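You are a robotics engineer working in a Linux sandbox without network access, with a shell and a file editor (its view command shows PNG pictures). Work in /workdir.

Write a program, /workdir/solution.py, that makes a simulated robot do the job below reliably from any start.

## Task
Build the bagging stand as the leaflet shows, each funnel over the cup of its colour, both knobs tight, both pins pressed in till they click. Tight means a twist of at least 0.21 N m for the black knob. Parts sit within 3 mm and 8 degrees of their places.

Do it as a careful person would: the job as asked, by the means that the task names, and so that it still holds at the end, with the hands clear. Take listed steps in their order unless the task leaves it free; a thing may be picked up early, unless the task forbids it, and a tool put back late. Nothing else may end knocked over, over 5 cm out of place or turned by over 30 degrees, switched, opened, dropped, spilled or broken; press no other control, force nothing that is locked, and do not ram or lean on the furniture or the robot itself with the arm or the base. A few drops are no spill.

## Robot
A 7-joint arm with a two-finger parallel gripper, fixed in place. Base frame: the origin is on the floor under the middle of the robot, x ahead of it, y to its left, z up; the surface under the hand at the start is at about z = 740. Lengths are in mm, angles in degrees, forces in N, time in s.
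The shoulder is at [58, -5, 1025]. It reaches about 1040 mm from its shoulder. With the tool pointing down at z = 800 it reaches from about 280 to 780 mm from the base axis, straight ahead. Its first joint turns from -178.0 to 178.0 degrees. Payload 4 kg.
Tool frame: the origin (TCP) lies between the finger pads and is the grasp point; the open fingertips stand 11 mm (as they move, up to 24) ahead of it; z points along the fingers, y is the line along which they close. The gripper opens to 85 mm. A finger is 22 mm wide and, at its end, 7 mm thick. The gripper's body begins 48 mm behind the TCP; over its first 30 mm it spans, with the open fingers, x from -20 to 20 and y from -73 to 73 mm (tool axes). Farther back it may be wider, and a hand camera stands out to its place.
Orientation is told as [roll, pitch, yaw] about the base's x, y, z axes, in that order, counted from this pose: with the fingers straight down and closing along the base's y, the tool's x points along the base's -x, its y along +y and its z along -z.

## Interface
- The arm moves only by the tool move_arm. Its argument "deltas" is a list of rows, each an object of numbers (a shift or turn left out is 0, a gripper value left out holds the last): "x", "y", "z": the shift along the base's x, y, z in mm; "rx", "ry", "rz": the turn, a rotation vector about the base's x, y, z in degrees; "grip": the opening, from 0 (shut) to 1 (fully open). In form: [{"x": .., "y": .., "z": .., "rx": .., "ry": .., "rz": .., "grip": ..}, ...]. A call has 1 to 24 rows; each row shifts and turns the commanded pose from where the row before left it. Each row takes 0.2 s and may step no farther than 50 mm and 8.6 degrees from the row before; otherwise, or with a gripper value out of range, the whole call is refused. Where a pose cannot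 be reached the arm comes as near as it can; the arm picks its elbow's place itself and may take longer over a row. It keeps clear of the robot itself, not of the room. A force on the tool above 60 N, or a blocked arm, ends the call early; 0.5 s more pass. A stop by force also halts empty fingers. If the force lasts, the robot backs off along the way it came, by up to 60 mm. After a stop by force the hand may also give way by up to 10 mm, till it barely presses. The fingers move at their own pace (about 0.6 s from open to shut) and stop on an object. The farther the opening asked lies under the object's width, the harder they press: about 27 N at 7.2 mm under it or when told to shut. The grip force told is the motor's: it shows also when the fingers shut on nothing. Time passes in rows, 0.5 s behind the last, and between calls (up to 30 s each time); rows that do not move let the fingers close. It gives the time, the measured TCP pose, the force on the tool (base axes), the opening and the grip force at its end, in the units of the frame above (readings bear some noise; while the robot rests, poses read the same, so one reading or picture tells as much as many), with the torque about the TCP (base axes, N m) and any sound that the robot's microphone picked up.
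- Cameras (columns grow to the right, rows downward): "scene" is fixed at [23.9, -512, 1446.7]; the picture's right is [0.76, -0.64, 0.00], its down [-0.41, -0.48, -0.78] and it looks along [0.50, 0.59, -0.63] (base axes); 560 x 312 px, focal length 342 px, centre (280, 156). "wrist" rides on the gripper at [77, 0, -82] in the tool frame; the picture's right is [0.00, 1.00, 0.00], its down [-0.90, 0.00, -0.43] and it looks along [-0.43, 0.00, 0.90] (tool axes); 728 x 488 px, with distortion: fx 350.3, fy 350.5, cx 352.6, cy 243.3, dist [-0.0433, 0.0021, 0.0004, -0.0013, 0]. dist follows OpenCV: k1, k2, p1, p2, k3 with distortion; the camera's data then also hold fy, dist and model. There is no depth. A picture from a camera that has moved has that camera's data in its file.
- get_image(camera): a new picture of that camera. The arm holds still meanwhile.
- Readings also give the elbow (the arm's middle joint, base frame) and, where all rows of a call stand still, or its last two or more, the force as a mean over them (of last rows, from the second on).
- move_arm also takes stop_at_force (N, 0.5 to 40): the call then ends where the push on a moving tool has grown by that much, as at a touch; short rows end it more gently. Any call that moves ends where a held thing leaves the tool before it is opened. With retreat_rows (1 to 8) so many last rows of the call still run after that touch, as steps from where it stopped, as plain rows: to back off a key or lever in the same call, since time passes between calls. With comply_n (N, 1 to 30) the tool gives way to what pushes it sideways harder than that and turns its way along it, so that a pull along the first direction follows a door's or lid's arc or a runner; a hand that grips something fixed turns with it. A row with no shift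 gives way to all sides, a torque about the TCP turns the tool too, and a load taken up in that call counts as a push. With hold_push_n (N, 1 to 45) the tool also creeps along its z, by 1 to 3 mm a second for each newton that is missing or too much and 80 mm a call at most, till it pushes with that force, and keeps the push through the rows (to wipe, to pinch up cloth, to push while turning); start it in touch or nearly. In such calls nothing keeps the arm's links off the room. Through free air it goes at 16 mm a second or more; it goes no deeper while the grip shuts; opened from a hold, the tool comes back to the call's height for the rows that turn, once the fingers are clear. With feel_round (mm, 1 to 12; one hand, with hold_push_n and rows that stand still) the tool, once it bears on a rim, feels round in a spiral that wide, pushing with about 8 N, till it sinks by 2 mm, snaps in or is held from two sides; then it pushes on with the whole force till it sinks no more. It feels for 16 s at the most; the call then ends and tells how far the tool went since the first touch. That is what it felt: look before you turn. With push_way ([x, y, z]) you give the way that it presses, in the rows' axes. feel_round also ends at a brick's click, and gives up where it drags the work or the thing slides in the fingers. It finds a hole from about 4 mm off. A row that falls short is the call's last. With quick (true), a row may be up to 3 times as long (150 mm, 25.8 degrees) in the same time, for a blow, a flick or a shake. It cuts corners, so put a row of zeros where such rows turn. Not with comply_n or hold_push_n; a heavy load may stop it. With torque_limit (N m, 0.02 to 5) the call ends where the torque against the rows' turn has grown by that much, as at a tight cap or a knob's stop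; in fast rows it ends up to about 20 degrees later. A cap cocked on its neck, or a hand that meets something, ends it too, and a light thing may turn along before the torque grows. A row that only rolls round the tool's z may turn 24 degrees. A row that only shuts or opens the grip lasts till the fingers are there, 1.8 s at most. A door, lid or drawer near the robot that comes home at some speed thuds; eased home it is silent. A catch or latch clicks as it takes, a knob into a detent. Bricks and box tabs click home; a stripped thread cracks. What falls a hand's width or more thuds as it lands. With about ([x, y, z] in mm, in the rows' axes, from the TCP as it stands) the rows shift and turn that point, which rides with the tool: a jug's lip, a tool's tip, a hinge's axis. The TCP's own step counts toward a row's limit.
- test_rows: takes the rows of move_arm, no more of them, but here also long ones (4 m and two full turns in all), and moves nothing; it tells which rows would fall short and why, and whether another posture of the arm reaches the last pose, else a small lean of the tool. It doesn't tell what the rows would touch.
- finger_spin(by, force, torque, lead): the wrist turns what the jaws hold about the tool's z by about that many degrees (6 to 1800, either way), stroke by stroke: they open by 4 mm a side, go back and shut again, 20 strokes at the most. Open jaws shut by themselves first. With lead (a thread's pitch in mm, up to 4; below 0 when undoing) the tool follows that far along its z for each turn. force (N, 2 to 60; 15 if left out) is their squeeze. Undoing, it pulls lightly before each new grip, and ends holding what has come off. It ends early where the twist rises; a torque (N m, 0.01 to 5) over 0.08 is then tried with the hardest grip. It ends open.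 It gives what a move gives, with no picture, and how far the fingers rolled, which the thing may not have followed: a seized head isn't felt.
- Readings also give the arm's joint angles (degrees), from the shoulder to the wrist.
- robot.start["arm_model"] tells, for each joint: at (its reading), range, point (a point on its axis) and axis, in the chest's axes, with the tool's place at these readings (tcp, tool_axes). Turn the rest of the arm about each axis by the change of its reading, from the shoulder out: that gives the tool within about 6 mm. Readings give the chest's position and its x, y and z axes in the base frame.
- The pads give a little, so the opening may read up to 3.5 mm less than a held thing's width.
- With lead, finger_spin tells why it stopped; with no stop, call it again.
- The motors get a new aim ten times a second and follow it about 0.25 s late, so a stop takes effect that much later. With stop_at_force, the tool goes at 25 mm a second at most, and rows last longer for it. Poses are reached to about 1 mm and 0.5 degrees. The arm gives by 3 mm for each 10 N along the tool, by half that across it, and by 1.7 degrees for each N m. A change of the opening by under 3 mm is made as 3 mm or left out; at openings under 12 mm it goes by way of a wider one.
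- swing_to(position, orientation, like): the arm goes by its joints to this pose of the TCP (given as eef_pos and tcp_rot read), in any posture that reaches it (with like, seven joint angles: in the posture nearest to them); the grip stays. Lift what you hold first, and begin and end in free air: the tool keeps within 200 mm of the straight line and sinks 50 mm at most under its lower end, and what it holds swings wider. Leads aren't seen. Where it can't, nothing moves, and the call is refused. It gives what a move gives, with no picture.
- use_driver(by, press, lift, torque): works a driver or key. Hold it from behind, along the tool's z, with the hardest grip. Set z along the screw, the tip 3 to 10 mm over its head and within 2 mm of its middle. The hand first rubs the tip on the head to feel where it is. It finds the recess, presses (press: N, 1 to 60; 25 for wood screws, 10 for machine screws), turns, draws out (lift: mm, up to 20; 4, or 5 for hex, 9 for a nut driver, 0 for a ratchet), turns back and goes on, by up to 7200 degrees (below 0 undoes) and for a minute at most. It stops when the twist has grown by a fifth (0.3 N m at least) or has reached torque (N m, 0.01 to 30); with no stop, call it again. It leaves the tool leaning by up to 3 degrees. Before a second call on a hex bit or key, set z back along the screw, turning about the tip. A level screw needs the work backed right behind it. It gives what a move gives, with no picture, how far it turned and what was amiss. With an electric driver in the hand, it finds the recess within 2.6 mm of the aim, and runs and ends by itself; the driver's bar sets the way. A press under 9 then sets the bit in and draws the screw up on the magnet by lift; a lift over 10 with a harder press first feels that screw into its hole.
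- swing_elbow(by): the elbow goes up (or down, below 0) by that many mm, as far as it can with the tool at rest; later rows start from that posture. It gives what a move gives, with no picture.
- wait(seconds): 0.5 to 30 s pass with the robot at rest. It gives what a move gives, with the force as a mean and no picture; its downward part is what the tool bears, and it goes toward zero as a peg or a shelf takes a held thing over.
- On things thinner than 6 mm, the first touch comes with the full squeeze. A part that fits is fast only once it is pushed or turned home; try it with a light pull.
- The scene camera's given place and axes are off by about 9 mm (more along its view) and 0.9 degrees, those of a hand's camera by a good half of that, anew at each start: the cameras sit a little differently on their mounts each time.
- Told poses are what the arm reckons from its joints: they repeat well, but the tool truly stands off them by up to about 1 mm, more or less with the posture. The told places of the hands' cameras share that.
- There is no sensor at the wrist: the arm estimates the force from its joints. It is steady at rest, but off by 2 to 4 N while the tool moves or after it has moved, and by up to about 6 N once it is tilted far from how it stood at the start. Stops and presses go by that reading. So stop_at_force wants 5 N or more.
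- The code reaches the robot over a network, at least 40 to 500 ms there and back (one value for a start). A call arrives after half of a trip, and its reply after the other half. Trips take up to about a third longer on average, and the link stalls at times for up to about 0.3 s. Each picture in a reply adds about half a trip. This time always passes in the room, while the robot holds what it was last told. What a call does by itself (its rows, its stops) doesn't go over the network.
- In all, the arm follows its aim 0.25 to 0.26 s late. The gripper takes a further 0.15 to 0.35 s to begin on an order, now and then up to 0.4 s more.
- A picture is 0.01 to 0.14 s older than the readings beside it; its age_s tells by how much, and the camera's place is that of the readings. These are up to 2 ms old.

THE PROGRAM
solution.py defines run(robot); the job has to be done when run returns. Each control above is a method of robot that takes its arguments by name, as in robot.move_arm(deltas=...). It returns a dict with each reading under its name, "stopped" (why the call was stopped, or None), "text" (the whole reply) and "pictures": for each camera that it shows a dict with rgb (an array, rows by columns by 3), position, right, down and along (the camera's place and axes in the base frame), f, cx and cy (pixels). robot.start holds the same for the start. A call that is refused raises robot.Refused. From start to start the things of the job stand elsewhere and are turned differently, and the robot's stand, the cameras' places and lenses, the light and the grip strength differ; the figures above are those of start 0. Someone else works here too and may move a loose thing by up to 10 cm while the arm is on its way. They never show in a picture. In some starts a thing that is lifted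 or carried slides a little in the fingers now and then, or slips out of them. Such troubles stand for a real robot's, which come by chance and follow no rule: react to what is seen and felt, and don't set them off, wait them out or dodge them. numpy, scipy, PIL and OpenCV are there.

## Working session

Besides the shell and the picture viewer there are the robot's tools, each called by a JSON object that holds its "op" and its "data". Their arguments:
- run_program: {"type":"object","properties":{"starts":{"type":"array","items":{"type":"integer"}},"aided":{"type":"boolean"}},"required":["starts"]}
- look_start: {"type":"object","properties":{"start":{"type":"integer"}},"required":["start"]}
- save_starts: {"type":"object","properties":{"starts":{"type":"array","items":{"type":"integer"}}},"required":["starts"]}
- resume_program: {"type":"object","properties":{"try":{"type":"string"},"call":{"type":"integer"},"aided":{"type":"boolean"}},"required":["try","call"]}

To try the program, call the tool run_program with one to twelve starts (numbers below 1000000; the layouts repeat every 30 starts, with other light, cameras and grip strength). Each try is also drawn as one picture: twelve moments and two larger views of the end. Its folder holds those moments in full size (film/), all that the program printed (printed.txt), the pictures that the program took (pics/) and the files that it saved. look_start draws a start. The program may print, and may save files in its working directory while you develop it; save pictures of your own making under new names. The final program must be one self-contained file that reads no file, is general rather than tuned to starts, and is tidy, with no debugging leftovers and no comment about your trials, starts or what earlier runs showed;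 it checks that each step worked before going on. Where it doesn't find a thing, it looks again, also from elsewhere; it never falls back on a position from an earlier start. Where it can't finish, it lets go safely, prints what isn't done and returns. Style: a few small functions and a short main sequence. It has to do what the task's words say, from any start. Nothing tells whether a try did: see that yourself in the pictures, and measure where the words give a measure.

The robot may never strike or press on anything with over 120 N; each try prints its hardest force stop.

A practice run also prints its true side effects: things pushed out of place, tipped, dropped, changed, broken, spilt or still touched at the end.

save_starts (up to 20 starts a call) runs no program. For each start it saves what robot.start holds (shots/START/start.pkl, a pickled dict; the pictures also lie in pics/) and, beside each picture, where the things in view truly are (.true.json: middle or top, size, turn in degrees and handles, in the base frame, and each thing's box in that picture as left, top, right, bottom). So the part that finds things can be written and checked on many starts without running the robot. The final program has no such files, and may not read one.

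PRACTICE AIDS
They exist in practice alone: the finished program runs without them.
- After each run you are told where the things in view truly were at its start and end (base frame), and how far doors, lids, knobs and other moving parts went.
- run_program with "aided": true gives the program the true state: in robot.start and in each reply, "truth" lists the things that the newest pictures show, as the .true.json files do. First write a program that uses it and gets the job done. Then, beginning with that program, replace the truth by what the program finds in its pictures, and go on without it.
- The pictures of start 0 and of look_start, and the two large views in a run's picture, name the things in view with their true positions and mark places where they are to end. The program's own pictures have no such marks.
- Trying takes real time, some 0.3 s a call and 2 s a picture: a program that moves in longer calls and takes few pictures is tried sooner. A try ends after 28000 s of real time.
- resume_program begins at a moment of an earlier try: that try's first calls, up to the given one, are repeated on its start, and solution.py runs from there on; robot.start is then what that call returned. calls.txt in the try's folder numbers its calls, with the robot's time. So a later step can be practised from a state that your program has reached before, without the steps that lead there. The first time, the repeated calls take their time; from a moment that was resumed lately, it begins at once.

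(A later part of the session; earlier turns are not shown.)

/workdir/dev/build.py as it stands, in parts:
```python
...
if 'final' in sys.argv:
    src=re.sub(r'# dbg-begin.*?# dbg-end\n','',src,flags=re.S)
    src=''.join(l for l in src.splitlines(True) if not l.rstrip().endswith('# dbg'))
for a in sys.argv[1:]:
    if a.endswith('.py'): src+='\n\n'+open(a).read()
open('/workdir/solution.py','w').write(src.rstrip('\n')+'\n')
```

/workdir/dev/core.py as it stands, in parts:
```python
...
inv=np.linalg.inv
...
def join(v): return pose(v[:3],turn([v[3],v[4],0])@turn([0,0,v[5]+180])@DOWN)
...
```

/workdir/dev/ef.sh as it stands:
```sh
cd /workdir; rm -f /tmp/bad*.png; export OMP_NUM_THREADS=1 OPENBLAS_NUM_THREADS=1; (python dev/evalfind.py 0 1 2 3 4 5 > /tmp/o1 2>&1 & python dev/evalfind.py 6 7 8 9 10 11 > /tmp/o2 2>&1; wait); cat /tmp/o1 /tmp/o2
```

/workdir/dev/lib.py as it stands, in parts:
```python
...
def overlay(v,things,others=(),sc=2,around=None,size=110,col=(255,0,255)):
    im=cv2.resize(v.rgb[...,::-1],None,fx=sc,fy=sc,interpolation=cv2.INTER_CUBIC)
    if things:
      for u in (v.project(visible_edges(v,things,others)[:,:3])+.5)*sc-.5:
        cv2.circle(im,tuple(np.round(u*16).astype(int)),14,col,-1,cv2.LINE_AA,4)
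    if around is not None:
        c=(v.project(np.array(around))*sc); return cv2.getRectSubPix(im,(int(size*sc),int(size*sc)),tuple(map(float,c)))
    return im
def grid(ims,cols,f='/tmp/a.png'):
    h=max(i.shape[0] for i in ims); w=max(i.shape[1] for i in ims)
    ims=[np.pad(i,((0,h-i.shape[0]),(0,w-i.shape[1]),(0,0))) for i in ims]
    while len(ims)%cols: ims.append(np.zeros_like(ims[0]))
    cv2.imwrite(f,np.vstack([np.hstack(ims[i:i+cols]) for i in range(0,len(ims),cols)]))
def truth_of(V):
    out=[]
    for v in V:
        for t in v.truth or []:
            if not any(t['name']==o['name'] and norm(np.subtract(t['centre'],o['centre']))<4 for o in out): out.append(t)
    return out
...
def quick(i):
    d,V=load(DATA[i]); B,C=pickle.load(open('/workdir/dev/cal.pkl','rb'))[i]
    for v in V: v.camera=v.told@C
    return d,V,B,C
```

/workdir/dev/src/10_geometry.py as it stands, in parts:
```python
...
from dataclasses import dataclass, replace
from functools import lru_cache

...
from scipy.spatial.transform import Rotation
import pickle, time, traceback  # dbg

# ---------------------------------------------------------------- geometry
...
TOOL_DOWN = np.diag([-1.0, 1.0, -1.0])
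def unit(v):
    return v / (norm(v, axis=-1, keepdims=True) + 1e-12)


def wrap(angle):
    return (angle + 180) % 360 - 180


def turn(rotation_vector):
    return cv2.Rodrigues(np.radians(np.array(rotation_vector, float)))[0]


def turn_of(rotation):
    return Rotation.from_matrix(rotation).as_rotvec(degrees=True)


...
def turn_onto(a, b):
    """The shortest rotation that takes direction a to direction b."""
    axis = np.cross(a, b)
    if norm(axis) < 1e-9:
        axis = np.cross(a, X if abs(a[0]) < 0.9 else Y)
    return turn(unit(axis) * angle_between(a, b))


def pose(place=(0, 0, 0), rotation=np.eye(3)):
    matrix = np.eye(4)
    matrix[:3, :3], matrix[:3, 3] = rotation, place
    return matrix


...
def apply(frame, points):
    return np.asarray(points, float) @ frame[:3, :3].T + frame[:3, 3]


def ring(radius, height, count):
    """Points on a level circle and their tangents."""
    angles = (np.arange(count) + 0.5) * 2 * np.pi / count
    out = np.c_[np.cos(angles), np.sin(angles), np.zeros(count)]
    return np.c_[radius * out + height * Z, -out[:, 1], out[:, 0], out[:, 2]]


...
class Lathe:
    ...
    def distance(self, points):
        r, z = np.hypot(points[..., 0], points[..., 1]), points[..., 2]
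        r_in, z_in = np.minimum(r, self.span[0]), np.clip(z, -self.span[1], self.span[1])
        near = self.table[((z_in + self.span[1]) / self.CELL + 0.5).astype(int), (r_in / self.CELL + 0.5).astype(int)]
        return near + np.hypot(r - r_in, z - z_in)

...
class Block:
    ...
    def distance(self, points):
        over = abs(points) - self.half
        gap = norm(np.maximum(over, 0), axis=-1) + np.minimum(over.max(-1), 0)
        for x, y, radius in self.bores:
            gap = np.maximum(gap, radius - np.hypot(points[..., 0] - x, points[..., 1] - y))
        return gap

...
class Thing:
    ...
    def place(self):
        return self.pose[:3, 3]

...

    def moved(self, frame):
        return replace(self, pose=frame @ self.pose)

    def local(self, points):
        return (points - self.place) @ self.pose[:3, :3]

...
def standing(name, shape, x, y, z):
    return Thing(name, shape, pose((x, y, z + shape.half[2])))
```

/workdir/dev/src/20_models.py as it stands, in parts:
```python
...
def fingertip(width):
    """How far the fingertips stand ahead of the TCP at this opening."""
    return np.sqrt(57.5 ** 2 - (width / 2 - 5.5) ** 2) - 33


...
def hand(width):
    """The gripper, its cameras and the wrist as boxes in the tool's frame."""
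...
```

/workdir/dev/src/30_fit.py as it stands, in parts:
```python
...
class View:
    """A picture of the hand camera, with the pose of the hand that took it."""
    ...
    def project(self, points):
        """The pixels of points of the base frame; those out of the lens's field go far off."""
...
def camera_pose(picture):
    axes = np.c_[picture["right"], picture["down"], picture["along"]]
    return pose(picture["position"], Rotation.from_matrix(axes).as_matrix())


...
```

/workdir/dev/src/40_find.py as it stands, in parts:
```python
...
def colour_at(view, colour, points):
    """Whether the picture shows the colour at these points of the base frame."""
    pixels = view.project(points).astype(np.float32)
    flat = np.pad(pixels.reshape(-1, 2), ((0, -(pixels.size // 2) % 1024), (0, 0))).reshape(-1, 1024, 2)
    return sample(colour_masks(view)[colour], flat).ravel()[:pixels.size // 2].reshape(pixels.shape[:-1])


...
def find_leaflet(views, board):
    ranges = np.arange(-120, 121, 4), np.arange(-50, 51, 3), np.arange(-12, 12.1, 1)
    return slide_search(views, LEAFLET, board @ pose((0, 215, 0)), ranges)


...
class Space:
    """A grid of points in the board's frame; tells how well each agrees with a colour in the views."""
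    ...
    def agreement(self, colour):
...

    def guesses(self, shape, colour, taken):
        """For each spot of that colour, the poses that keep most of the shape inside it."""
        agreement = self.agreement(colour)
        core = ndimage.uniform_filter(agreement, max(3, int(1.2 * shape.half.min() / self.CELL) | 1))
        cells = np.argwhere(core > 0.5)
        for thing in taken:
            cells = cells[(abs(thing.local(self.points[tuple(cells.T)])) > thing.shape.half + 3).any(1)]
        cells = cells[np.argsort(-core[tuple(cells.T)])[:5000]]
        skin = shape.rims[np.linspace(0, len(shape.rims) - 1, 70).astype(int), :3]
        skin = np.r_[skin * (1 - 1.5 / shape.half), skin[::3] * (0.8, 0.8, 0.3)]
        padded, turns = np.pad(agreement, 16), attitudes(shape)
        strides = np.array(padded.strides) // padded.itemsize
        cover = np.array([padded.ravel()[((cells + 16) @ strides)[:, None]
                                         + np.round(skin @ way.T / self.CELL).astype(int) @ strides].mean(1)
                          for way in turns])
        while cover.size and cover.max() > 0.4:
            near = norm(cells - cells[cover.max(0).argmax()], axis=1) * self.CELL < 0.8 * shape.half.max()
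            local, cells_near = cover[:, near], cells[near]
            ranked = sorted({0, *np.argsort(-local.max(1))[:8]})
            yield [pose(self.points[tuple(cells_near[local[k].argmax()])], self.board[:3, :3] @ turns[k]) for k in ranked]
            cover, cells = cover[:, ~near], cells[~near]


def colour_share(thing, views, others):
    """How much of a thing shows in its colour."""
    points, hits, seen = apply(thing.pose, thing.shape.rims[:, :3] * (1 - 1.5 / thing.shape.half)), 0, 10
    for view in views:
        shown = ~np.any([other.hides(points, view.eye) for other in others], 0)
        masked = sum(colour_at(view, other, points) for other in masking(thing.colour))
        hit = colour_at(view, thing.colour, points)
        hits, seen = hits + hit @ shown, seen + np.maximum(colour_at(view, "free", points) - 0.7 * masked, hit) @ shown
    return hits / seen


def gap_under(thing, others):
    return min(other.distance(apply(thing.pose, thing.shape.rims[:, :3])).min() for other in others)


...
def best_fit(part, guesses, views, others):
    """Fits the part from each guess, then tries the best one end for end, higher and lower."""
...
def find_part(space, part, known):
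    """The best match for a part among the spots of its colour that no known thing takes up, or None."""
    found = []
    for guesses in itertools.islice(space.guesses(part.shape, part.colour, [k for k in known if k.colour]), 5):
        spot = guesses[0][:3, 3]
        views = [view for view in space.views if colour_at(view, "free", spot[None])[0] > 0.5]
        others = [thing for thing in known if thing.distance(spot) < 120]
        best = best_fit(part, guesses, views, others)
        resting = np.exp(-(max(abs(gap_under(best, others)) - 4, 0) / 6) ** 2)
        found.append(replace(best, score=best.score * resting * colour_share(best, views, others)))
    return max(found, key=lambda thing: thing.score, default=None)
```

```bash
cd /workdir && cat > /tmp/t.py <<'E'
exec(open('/workdir/dev/lib.py').read())
ims=[]
for i,p in ((7,Thing('washer',WASHER,np.eye(4),'white')),(11,Thing('keeper',KEEPER,np.eye(4),'yellow'))):
    d,V,B,C=quick(i); S=[v for v in V if v.tag=='survey']
    L,_=find_leaflet(S[-4:],B); blockers=[BEHIND_LEAFLET.moved(L),BASE.moved(B)]
    sp=Space(S,B,(-100,-230,0),(520,460,96),blockers)
    known=[t.moved(B) for t in [TABLE,*LANDMARKS]]+[blockers[0],Thing('bridge',BRIDGE,B@pose((0,-100,25)),'x')]
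    for g in itertools.islice(sp.guesses(p.shape,p.colour,[k for k in known if k.colour]),6):
        spot=g[0][:3,3]; views=[v for v in S if colour_at(v,'free',spot[None])[0]>.5]; others=[t for t in known if t.distance(spot)<120]
        b=best_fit(p,g,views,others); print(i,apply(inv(B),b.place).round(),round(b.score,2),round(colour_share(b,views,others),2),round(gap_under(b,others),1),len(views))
        ims.append(overlay(min(views,key=lambda v:norm(v.eye-spot)),[b],sc=3,around=spot,size=80))
    if i==11:
        for v in S: print([colour_at(v,c,apply(B,[[233,15,20]]))[0] for c in('free','yellow','glare')],v.smooth[tuple(np.clip(v.project(apply(B,[233,15,20])),0,487).astype(int)[::-1])])
grid(ims,6)
E
python /tmp/t.py
```

```text
7 [185. 146.  12.] 0.85 0.86 -1.5 3
7 [290. 165.   9.] 0.68 0.85 -1.4 3
7 [470. 165.   8.] 0.37 0.77 -4.0 2
7 [290. 165.   9.] 0.66 0.85 -1.6 3
7 [451. 159.  36.] 0.39 0.71 24.2 2
7 [ 125. -102.   20.] 0.73 0.88 -3.5 4
11 [233.  14.  14.] 0.88 0.54 -1.1 5
[np.float32(0.0), np.float32(0.0), np.float32(0.0)] [243.85 202.   163.47]
[np.float32(1.0), np.float32(1.0), np.float32(0.0)] [255.   255.   254.89]
[np.float32(1.0), np.float32(0.0), np.float32(0.0)] [254.78 254.78 218.72]
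[np.float32(1.0), np.float32(0.0), np.float32(1.0)] [254.89 254.89 254.97]
[np.float32(1.0), np.float32(1.0), np.float32(0.0)] [254.83 228.86  93.86]
[np.float32(0.35253906), np.float32(0.0), np.float32(0.0)] [255.   255.   163.68]
[np.float32(1.0), np.float32(1.0), np.float32(0.0)] [73.   70.05 66.85]
[np.float32(0.0), np.float32(0.0), np.float32(0.0)] [68.2  66.37 63.11]
```

View /tmp/a.png

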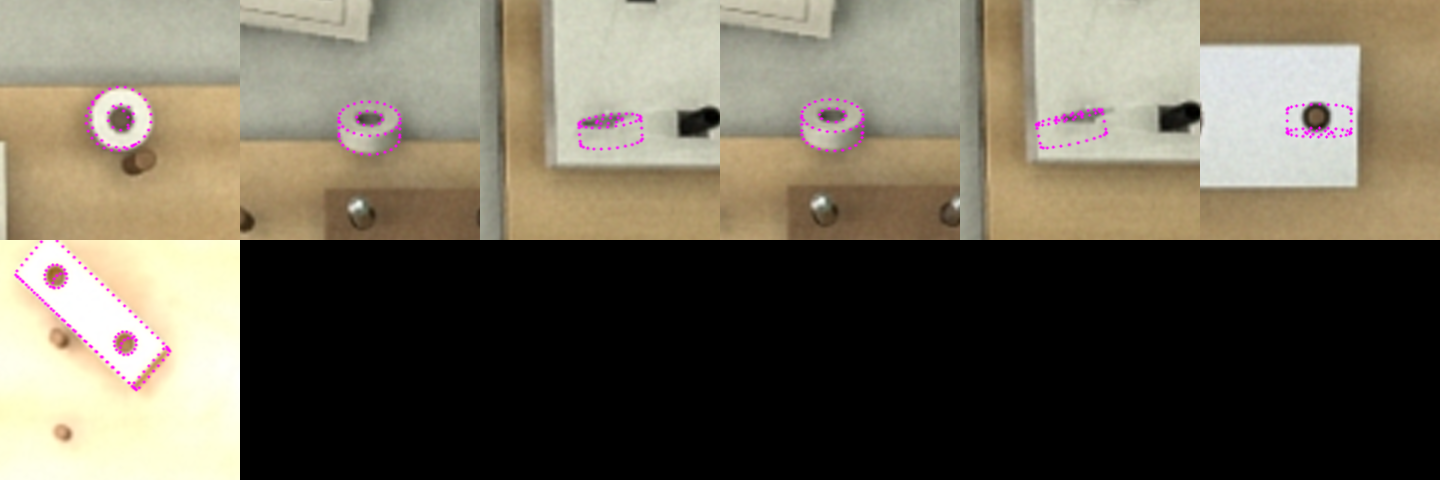

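```bash
cd /workdir && python - <<'E'
f='/workdir/dev/src/40_find.py'; s=open(f).read()
s=s.replace('''            cells = cells[(abs(thing.local(self.points[tuple(cells.T)])) > thing.shape.half + 3).any(1)]
''','''            level = self.points[tuple(cells.T)] * (1, 1, 0) + thing.place * Z
            cells = cells[(abs(thing.local(level)) > thing.shape.half + 0.7 * shape.half.min()).any(1)]
''')
s=s.replace('''        found.append(replace(best, score=best.score * resting * colour_share(best, views, others)))''','''        apart = all((abs(thing.local(best.place)) > thing.shape.half).any() for thing in others if thing.colour)
        found.append(replace(best, score=best.score * resting * apart * colour_share(best, views, others)))''')
open(f,'w').write(s)
E
bash dev/ef.sh | grep -o '^009_start.. .\|[a-z]*:0\.[0-9]*\[[^]]*\]\|[a-z]*:0\.[0-4][0-9]' | tr '\n' ' '; cat runs/009_start61/calls.txt | head -8; ls runs/009_start61 runs/009_start61/pics | head -20
```

```text
009_start61 8 wwas:0.32[BAD e246 tilt 46/0] 009_start62 8 009_start63 8 009_start64 6 rcup:0.00[BAD e208 tilt 47/0] kkno:0.54[BAD e6 tilt 23/45] wwas:0.27[BAD e228 tilt 102/0] 009_start66 7 009_start68 7 rcup:0.42 ttub:0.45 009_start70 8 bcup:0.46 rcup:0.48 009_start74 8 009_start76 8 ycup:0.40 009_start77 7 wwas:0.36[BAD e226 tilt 100/0] 009_start78 6 yfun:0.24[BAD e195 tilt 177/0] wwas:0.48 009_start84 8 ycup:0.45 kkee:0.47 ttub:0.47 wwas:0.60[BAD e345 tilt 7/0] 1 1.0 s move_arm
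2 3.6 s move_arm
3 6.6 s swing_to
4 6.7 s get_image
5 15.9 s swing_to
6 15.9 s get_image
7 21.8 s swing_to
8 21.9 s get_image
runs/009_start61:
calls.txt
data.pkl
film
film.png
pics
printed.txt
solution.py

runs/009_start61/pics:
000_scene.json
000_scene.png
000_wrist.json
000_wrist.png
005_wrist.json
005_wrist.png
008_wrist.json
008_wrist.png
011_wrist.json
011_wrist.png
```

```bash
cd /workdir && cat > /tmp/t.py <<'E'
exec(open('/workdir/dev/lib.py').read())
for i in (0,9,11):
    p=Thing('washer',WASHER,np.eye(4),'white')
    d,V,B,C=quick(i); S=[v for v in V if v.tag=='survey']
    L,_=find_leaflet(S[-4:],B); blockers=[BEHIND_LEAFLET.moved(L),BASE.moved(B)]
    sp=Space(S,B,(-550,-230,0),(520,460,96),blockers)
    known=[t.moved(B) for t in [TABLE,*LANDMARKS]]+[blockers[0],Thing('bridge',BRIDGE,B@pose((0,-100,25)),'x')]
    print([apply(inv(B),t['centre']).round() for t in truth_of(V) if 'washer' in t['name']])
    for g in itertools.islice(sp.guesses(p.shape,p.colour,[k for k in known if k.colour]),9):
        spot=g[0][:3,3]; views=[v for v in S if colour_at(v,'free',spot[None])[0]>.5]; others=[t for t in known if t.distance(spot)<120]
        b=best_fit(p,g,views,others); print(i,apply(inv(B),spot).round(),apply(inv(B),b.place).round(),round(b.score,2),round(colour_share(b,views,others),2),round(gap_under(b,others),1),len(views))
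E
python /tmp/t.py
```

```text
[array([374., 164.,   8.]), array([258., 234.,   2.])]
0 [257. 235.   6.] [256. 235.   2.] 0.91 0.81 -1.8 3
0 [464. 166.  18.] [468. 163.  23.] 0.41 0.7 11.7 2
0 [461. 163.  27.] [457. 160.  23.] 0.34 0.61 12.3 2
0 [458. 163.  30.] [448. 157.  47.] 0.44 0.61 35.1 2
0 [473. 169.   6.] [469. 164.  19.] 0.39 0.72 8.2 2
0 [ 23. 241.  78.] [ 24. 241.  75.] 0.43 0.74 -2.2 4
0 [251. 232.  15.] [256. 235.   3.] 0.88 0.83 -1.7 3
0 [ 86. 232.  72.] [ 87. 232.  72.] 0.44 0.79 4.9 3
0 [ 302. -143.   12.] [ 304. -143.   20.] 0.53 0.54 -0.3 4
[array([242.,  83.,  13.]), array([375.,  98.,  10.])]
9 [242.  85.  15.] [241.  85.  12.] 0.93 0.79 -1.1 5
9 [464. 166.  18.] [466. 163.  21.] 0.41 0.73 9.1 2
9 [ 302. -143.    9.] [ 299. -136.   16.] 0.53 0.69 -4.4 2
9 [467. 166.   9.] [464. 163.  15.] 0.42 0.81 3.0 2
9 [458. 163.  27.] [451. 160.  36.] 0.47 0.72 24.1 2
9 [245.  85.   9.] [241.  85.  12.] 0.93 0.79 -1.1 5
9 [ 32. 259.  75.] [ 33. 256.  85.] 0.44 0.79 5.0 4
9 [-115.  268.   54.] [-118.  269.   58.] 0.4 0.64 -0.5 3
9 [-166.  283.   69.] [-167.  280.   73.] 0.47 0.74 2.8 3
[array([237.,  90.,  13.]), array([347.,  76.,  14.])]
11 [236.  88.  15.] [237.  89.  13.] 0.79 0.77 -1.0 6
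11 [347.  76.  18.] [348.  75.  13.] 0.74 0.74 -1.9 4
11 [ -37. -128.   12.] [ -37. -119.   16.] 0.81 0.74 0.4 4
11 [350.  76.   9.] [348.  75.  13.] 0.75 0.74 -2.0 4
11 [  35. -128.    9.] [  37. -119.   16.] 0.79 0.73 0.2 4
11 [239.  88.   9.] [237.  89.  13.] 0.71 0.75 -1.2 6
11 [128. 247.  69.] [130. 245.  71.] 0.39 0.79 4.3 3
11 [146. 250.  63.] [144. 249.  66.] 0.32 0.65 0.5 3
11 [224. 259.  63.] [225. 266.  58.] 0.53 0.76 -8.4 3
```

```bash
cd /workdir && python - <<'E'
f='/workdir/dev/src/40_find.py'; s=open(f).read()
a=s.index('    def guesses('); b=s.index('        skin = shape.rims')
s=s[:a]+'''    def spots(self, shape, colour, known):
        """The cells where the middle of such a part may be: in that colour, near a support, and on no other part."""
        core = ndimage.uniform_filter(self.agreement(colour), max(3, int(1.2 * shape.half.min() / self.CELL) | 1))
        cells = np.argwhere(core > 0.4)
        points = self.points[tuple(cells.T)]
        gaps = np.array([thing.distance(points) for thing in known])
        free = (gaps > 0.5 * shape.half.min()).all(0)
        free &= gaps[[thing.name != "leaflet" for thing in known]].min(0) < shape.half.max() + 6
        for thing in known:
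            level = abs(thing.local(points * (1, 1, 0) + thing.place * Z))
            free &= (level > thing.shape.half + 0.7 * shape.half.min()).any(1) | (thing.colour != colour)
        return cells[free][np.argsort(-core[tuple(cells[free].T)])[:5000]]

    def guesses(self, shape, colour, known):
        """For each spot of that colour, the poses that keep most of the shape inside it."""
        cells = self.spots(shape, colour, known)
'''+s[b:]
s=s.replace('padded, turns = np.pad(agreement, 16)','padded, turns = np.pad(self.agreement(colour), 16)')
s=s.replace('''            near = norm(cells - cells[cover.max(0).argmax()], axis=1) * self.CELL < 0.8 * shape.half.max()''','''            apart = norm((cells - cells[cover.max(0).argmax()])[:, :2], axis=1) * self.CELL
            near = apart < 4 + 0.7 * shape.half.max()''').replace('cover.max() > 0.4','cover.max() > 0.3')
s=s.replace('''space.guesses(part.shape, part.colour, [k for k in known if k.colour]), 5):''','''space.guesses(part.shape, part.colour, known), 10):''')
s=s.replace('''        apart = all((abs(thing.local(best.place)) > thing.shape.half).any() for thing in others if thing.colour)
        found.append(replace(best, score=best.score * resting * apart * colour_share(best, views, others)))
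''','''        found.append(replace(best, score=best.score * resting * colour_share(best, views, others)))
        if found[-1].score > 0.62:
            break
''')
s=s.replace('''        hits, seen = hits + hit @ shown, seen + np.maximum(colour_at(view, "free", points) - 0.7 * masked, hit) @ shown
''','''        hits += hit @ shown
        seen += np.maximum(colour_at(view, "free", points) - 0.7 * masked, hit) @ (0.4 + 0.6 * shown)
''')
open(f,'w').write(s)
f='/workdir/dev/evalfind.py'; s=open(f).read()
s=s.replace("[TABLE,*LANDMARKS]","[TABLE,*LANDMARKS,*CLEATS,standing('pad',PAD,260,-110,17)]").replace('(520,460,96)','(450,460,96)')
open(f,'w').write(s)
E
bash dev/ef.sh | grep -o '^009_start.. .\|[a-z]*:0\.[0-9]*\[[^]]*\]\|[a-z]*:0\.[0-4][0-9]\|[a-z]* NONE\| [0-9]*$\|Error.*' | tr '\n' ' '
```

```text
009_start61 8 wwas:0.47  9 009_start62 8  7 009_start63 8  7 009_start64 6 cup NONE rcup:0.00[BAD e211 tilt 61/0] ttub:0.40 kkno:0.49[BAD e6 tilt 23/45]  13 009_start66 7  8 009_start68 7 rcup:0.40 ttub:0.45  14 009_start70 8 bcup:0.46 rcup:0.48  14 009_start74 8  10 009_start76 8 ycup:0.32 rcup:0.49  14 009_start77 7 wwas:0.33[BAD e263 tilt 52/0]  7 009_start78 6 cup NONE yfun:0.22[BAD e195 tilt 177/0] cup NONE wwas:0.48  6 009_start84 8 ycup:0.45 kkee:0.47 ttub:0.47 wwas:0.55[BAD e1 tilt 12/0]  14 
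```

```bash
cd /workdir && cat > dev/src/50_arm.py <<'E'
# ---------------------------------------------------------------- the arm

SHOULDER, UPPER_ARM, FOREARM, WRIST_TO_TCP = np.array([60, 0, 1025.0]), 420.8, 314.4, 309.5
JOINT_AXES, JOINT_LIMITS = [Z, Y, -Z, Y, -Z, Y, -Z], np.array([175, 126, 175, 145, 175, 117, 175])
NEAREST, FARTHEST = 255, 722


class Trouble(Exception):
    """A step that did not work out."""


def tool_at(joints):
    frame = pose(SHOULDER)
    for axis, angle, length in zip(JOINT_AXES, joints, (0, UPPER_ARM, 0, FOREARM, 0, WRIST_TO_TCP, 0)):
        frame = frame @ pose(rotation=turn(axis * angle)) @ pose(length * Z)
    return frame @ pose(rotation=turn(180 * Z))


def wrist_of(tool):
    return tool[:3, 3] - WRIST_TO_TCP * tool[:3, 2] - SHOULDER


def posture(tool):
    """The most comfortable joint angles for a tool pose, and how uncomfortable they are (inf: out of reach)."""
    wrist = wrist_of(tool)
    if not NEAREST - 1 < norm(wrist) < FARTHEST + 1:
        return None, np.inf
    q4 = np.arccos((wrist @ wrist - UPPER_ARM ** 2 - FOREARM ** 2) / (2 * UPPER_ARM * FOREARM))
    q3 = np.radians(np.arange(-70, 71, 7))
    ahead, aside = FOREARM * np.sin(q4) * np.array([np.cos(q3), -np.sin(q3)])
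    out = np.sqrt(np.maximum(wrist[:2] @ wrist[:2] - aside ** 2, 1))
    q2 = np.arctan2(out, wrist[2]) - np.arctan2(ahead, UPPER_ARM + FOREARM * np.cos(q4))
    q1 = np.arctan2(wrist[1], wrist[0]) - np.arctan2(aside, out)
    forearm = Rotation.from_euler("ZYZ", np.c_[q1, q2, -q3]).as_matrix() @ turn(np.degrees(q4) * Y)
    rest = forearm.transpose(0, 2, 1) @ tool[:3, :3] @ turn(180 * Z)
    joints = np.degrees(np.c_[q1, q2, q3, np.full(len(q3), q4), -np.arctan2(rest[:, 1, 2], rest[:, 0, 2]),
                              np.arccos(np.clip(rest[:, 2, 2], -1, 1)), -np.arctan2(rest[:, 2, 1], -rest[:, 2, 0])])
    joints = np.r_[joints, wrap(joints * (1, 1, 1, 1, 1, -1, 1) + (0, 0, 0, 0, 180, 0, 180))]
    room = JOINT_LIMITS - abs(joints)
    costs = (((joints[:, 2] / 45) ** 2 + (joints[:, 4] / 70) ** 2 + (joints[:, 6] / 130) ** 2) / 2
             + (np.maximum(25 - room, 0) ** 2).sum(1) / 400 + max(norm(wrist) - 690, 0) / 30)
    costs[(room.min(1) < 3) | np.tile(out < 50, 2)] = np.inf
    return joints[costs.argmin()], costs.min()


def within_reach(tool):
    """The pose, shifted towards or away from the robot as far as needed to be reached."""
    wrist = wrist_of(tool)
    out = np.sqrt(max(np.clip(norm(wrist), NEAREST, FARTHEST) ** 2 - wrist[2] ** 2, 0))
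    return pose(unit(wrist * (1, 1, 0)) * (out - norm(wrist[:2]))) @ tool


def between(start, goal):
    """Poses along the straight way to the goal; the hand's camera never swings round by the robot's side."""
    def split(tool):
        lean = turn_onto(-Z, tool[:3, 2])
        bearing, facing = [np.degrees(np.arctan2(way[1], way[0])) for way in (tool[:3, 3], lean.T @ tool[:3, 0])]
        return np.r_[tool[:3, 3], turn_of(lean), bearing + wrap(facing - bearing)]

    a, b = split(start), split(goal)
    b[6] = a[6] + wrap(b[6] - a[6]) if abs(wrap(b[6] - a[6])) < 25 else b[6]
    count = int(max(norm((b - a)[:3]) / 40, (norm((b - a)[3:6]) + abs(b - a)[6]) / 8)) + 1
    return [pose(v[:3], turn(v[3:6]) @ turn((v[6] + 180) * Z) @ TOOL_DOWN) for v in np.linspace(a, b, count + 1)[1:]]


def difference(a, b):
    """How far apart two poses are, in mm and in degrees."""
    return norm(a[:3, 3] - b[:3, 3]), norm(turn_of(a[:3, :3] @ b[:3, :3].T))


class Arm:
    """The robot's controls in terms of tool poses."""

    def __init__(self, robot):
        self.robot, self.correction = robot, np.eye(4)
        self.read(robot.start)
        self.aim = self.tool
        self.mount = inv(self.tool) @ camera_pose(robot.start["pictures"]["wrist"])

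    def read(self, reply):
        self.tool = pose(reply["eef_pos"], Rotation.from_euler("xyz", reply["tcp_rot"], True).as_matrix() @ TOOL_DOWN)
        self.width, self.joints = reply["grip_width"], np.array(reply["joint angles"])
        self.force, self.stopped, self.text = np.array(reply["wrist_force"]), reply.get("stopped"), reply.get("text", "")
        self.calls = getattr(self, "calls", -1) + 1; self.reply = reply  # dbg
        log(f"#{self.calls}", self.tool[:3, 3].round(1), self.joints.round(), self.force, self.width, self.stopped or "")  # dbg

    def command(self, control, **arguments):
        try:
            self.read(getattr(self.robot, control)(**arguments))
        except self.robot.Refused as refusal:
            raise Trouble(f"{control} was refused: {refusal}") from None
        self.aim = self.tool

    def follow(self, poses, width=None, **options):
        """Moves through the poses, a row each. Tells whether nothing stopped it."""
        for first in range(0, len(poses), 24):
            chain = [self.aim, *poses[first:first + 24]]
            steps = [np.r_[b[:3, 3] - a[:3, 3], turn_of(b[:3, :3] @ a[:3, :3].T)] for a, b in zip(chain, chain[1:])]
            rows = [dict(zip(("x", "y", "z", "rx", "ry", "rz"), step.tolist())) for step in steps]
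            grip = {} if width is None else {"grip": float(np.clip(width / 85, 0, 1))}
            self.command("move_arm", deltas=[{**row, **grip} for row in rows], **options)
            if self.stopped or max(difference(self.tool, chain[-1])) > 6:
                return False
            self.aim = chain[-1]
        return True

    def go(self, goal, **options):
        return self.follow(between(self.aim, goal), **options)

    def grip(self, width):
        self.follow([self.aim], width)

    def swing(self, goal):
        angles = Rotation.from_matrix(goal[:3, :3] @ TOOL_DOWN).as_euler("xyz", True)
        self.command("swing_to", position=goal[:3, 3].tolist(), orientation=angles.tolist(),
                     like=posture(goal)[0].tolist())

    def contorted(self):
        """Whether the joints have drifted far from the comfortable posture for the pose."""
        joints, _ = posture(self.tool)
        return joints is not None and abs(self.joints - joints).max() > 50

    def look(self):
        reply = self.robot.get_image(camera="wrist")
        self.calls += 1; self.truth = reply.get("truth"); log(f"#{self.calls} look")  # dbg
        return View(reply["pictures"]["wrist"], self.mount, self.correction, self.width)

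    def looking(self, eye, target, top):
        """The tool pose that puts the camera at the eye, facing the target, with the picture's top that way."""
        along = unit(target - eye)
        right = unit(np.cross(along, top))
        return within_reach(pose(eye, np.c_[right, np.cross(along, right), along]) @ inv(self.mount))


# ---------------------------------------------------------------- keeping clear

def skin_of(thing, spacing):
    """Points all over the outside of a thing."""
    half = thing.shape.half
    if isinstance(thing.shape, Block):
        grid = np.array(list(itertools.product(*[np.linspace(-h, h, 2 + int(2 * h / spacing)) for h in half])))
        return apply(thing.pose, grid[np.isclose(abs(grid), half).any(1)])
    corners = thing.shape.section
    outline = np.vstack([np.linspace(a, b, 1 + int(norm(b - a) / spacing), endpoint=False)
                         for a, b in zip(corners, np.roll(corners, -1, 0))])
    return apply(thing.pose, np.vstack([ring(r, z, 6 + int(6.3 * r / spacing))[:, :3] for r, z in outline if r > 0]))


@lru_cache(maxsize=None)
def hand_skin(width):
    """Points on the hand, each with the berth it needs: little at the fingertips, more farther back."""
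    points = np.vstack([skin_of(part, 5 if part.place[2] > -20 else 9 if part.place[2] > -110 else 15)
                        for part in hand(width)])
    return np.c_[points, np.interp(fingertip(width) - points[:, 2], (0, 15, 110, 250), (0.7, 1.5, 4, 12))]


def room_for(tool, skin, obstacles, enough=30):
    """The least room to spare between the skin's points, carried by the tool, and the obstacles."""
    points, room = apply(tool, skin[:, :3]), enough
    low, high = points.min(0) - enough, points.max(0) + enough
    for thing in obstacles:
        least, most = thing.bounds
        if (least < high).all() and (most > low).all():
            near = ((points > least - room - 12) & (points < most + room + 12)).all(1)
            room = np.min(thing.distance(points[near]) - skin[near, 3], initial=room)
            if room < 0:
                break
    return room


def clear_way(start, goal, skin, obstacles):
    """The lowest way up, across and down that keeps a good berth."""
    rooms = [min(room_for(end, skin, obstacles), 15) for end in (start, goal)]
    for height in (0, *(max(start[2, 3], goal[2, 3]) + np.arange(0, 300, 25))):
        over_start, over_goal = [pose(max(height - end[2, 3], 0) * Z) @ end for end in (start, goal)]
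        legs = [between(start, over_start), between(over_start, over_goal), between(over_goal, goal)]
        legs = [[within_reach(tool) for tool in leg] for leg in legs]
        needed = min(rooms[0], 3) - 1, 14, min(rooms[1], 3) - 1
        if all(room_for(tool, skin, obstacles) >= least for leg, least in zip(legs, needed) for tool in leg):
            way = [start, *legs[0], *legs[1], *legs[2]]
            return [tool for a, b in zip(way, way[1:]) if max(difference(a, b)) > 1e-3
                    for tool in (between(a, b) if difference(a, b)[0] > 48 else [b])]
    raise Trouble("no clear way")


def straighten(arm, goal, skin, obstacles):
    """Swings, high over the table, into the comfortable posture for the goal."""
    def aloft(tool, height):
        radius = np.hypot(*tool[:2, 3])
        return within_reach(pose([*tool[:2, 3] * np.clip(radius, 420, 560) / radius, height], tool[:3, :3]))

    for height in TABLE_Z + np.arange(280, 500, 50):
        start, end = aloft(arm.tool, height), aloft(goal, height)
        joints = [posture(tool)[0] for tool in (start, end)]
        sweep = np.linspace(arm.joints + joints[0] - posture(within_reach(arm.tool))[0], joints[1], 15)
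        if min(room_for(tool_at(angles), skin, obstacles, 60) for angles in sweep) >= 60:
            break
    arm.follow(clear_way(arm.aim, start, skin, obstacles))
    arm.swing(end)


def travel(arm, goal, obstacles, width=None):
    """Takes the hand, and what it holds, to the goal without touching anything."""
    skin = hand_skin(round(max(arm.width, width or 0)))
    if arm.held:
        skin = np.r_[skin, np.pad(skin_of(arm.held, 8), ((0, 0), (0, 1)))]
    for attempt in range(3):
        if attempt or arm.contorted():
            straighten(arm, goal, skin, obstacles)
        if arm.follow(clear_way(arm.aim, goal, skin, obstacles), width) and max(difference(arm.tool, goal)) < 2.5:
            return
        if arm.stopped:
            raise Trouble(f"stopped on the way: {arm.stopped}")
    raise Trouble("could not reach a pose")


E
python - <<'E'
f='/workdir/dev/src/10_geometry.py'; s=open(f).read()
s=s.replace('''    def moved(self, frame):''','''    @cached_property
    def bounds(self):
        return self.corners.min(0), self.corners.max(0)

    def moved(self, frame):''').replace('from functools import lru_cache','from functools import cached_property, lru_cache')
s=s.replace('''import pickle, time, traceback  # dbg
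''','''# dbg-begin
import os, pickle, time, traceback
np.set_printoptions(precision=2, suppress=True, linewidth=200)
LOG = []
def log(*a): LOG.append(" ".join(f"{x:.2f}" if isinstance(x, (float, np.floating)) else str(x) for x in a))
# dbg-end
''')
open(f,'w').write(s)
f='/workdir/dev/src/50_arm.py'; s=open(f).read()
s=s.replace("self.robot, self.correction = robot, np.eye(4)","self.robot, self.correction, self.held = robot, np.eye(4), None")
open(f,'w').write(s)
E
cat > /tmp/t.py <<'E'
exec(open('/workdir/dev/lib.py').read())
d,V,B,C=quick(0)
for s in d['shots'][:4]:
    T=s['T']; q,c=posture(T); print(np.round(s['joints']),q.round(),round(c,2),difference(tool_at(q),T),difference(tool_at(s['joints']),T))
print(len(hand_skin(40)))
obs=[t.moved(B) for t in [TABLE,*LANDMARKS,*CLEATS,*NEXT_BENCH]]
T=B@pose((0,50,70),turn(-90*Z)@TOOL_DOWN); t0=time.time()
for i in range(100): r=room_for(T,hand_skin(40),obs)
print(r,(time.time()-t0)*10,'ms'); t0=time.time()
for i in range(100): r=posture(T)
print(r,(time.time()-t0)*10,'ms')
E
python /tmp/t.py; grep -v '^ *$' runs/009_start61/pics/005_wrist.json | head -c 600
```

```text
[-136.   12. -106.   87.   14.   71.   -6.] [-44.  -4.   0.  89.  -4.  70.   8.] 0.0 (np.float64(8.038873388460929e-14), np.float64(2.938265543799122e-14)) (np.float64(19.54146234847372), np.float64(0.053576245713692745))
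[ 52.  16.  -1.  92.  12.  63. -58.] [ 58.  16.   7.  93.  10.  63. -55.] 0.11 (np.float64(5.684341886080802e-14), np.float64(1.600270781436692e-14)) (np.float64(1.9375184135076418), np.float64(0.07677887220902635))
[126.  11. 113. 115.  -8.  57. -10.] [ 28.  -1.   0. 113.   7.  56. -31.] 0.03 (np.float64(8.038873388460929e-14), np.float64(2.2078558997021286e-14)) (np.float64(20.804439484824623), np.float64(0.10650203553125742))
[-109.   14. -106.  114.   15.   56.   -2.] [-16.  -4.   0. 116.  -5.  55.  18.] 0.01 (np.float64(2.360884497795176e-13), np.float64(1.6678816227737687e-14)) (np.float64(19.49129137738752), np.float64(0.07634069502478284))
2643
22.65828902702562 0.30799388885498047 ms
(array([ 3.76, 41.15,  0.  , 93.62,  0.01, 45.03, -3.64]), np.float64(0.00039096950839897837)) 0.12792348861694336 ms
{"position": [398.1, -299.1, 1299.5], "right": [-0.6019, -0.7986, -0.0051], "down": [-0.7986, 0.6019, 0.0026], "along": [0.001, 0.0056, -1.0], "f": 350.3, "cx": 352.6, "cy": 243.3, "fy": 350.5, "dist": [-0.0433, 0.0021, 0.0004, -0.0013, 0], "model": "radial", "age_s": 0.055}
```

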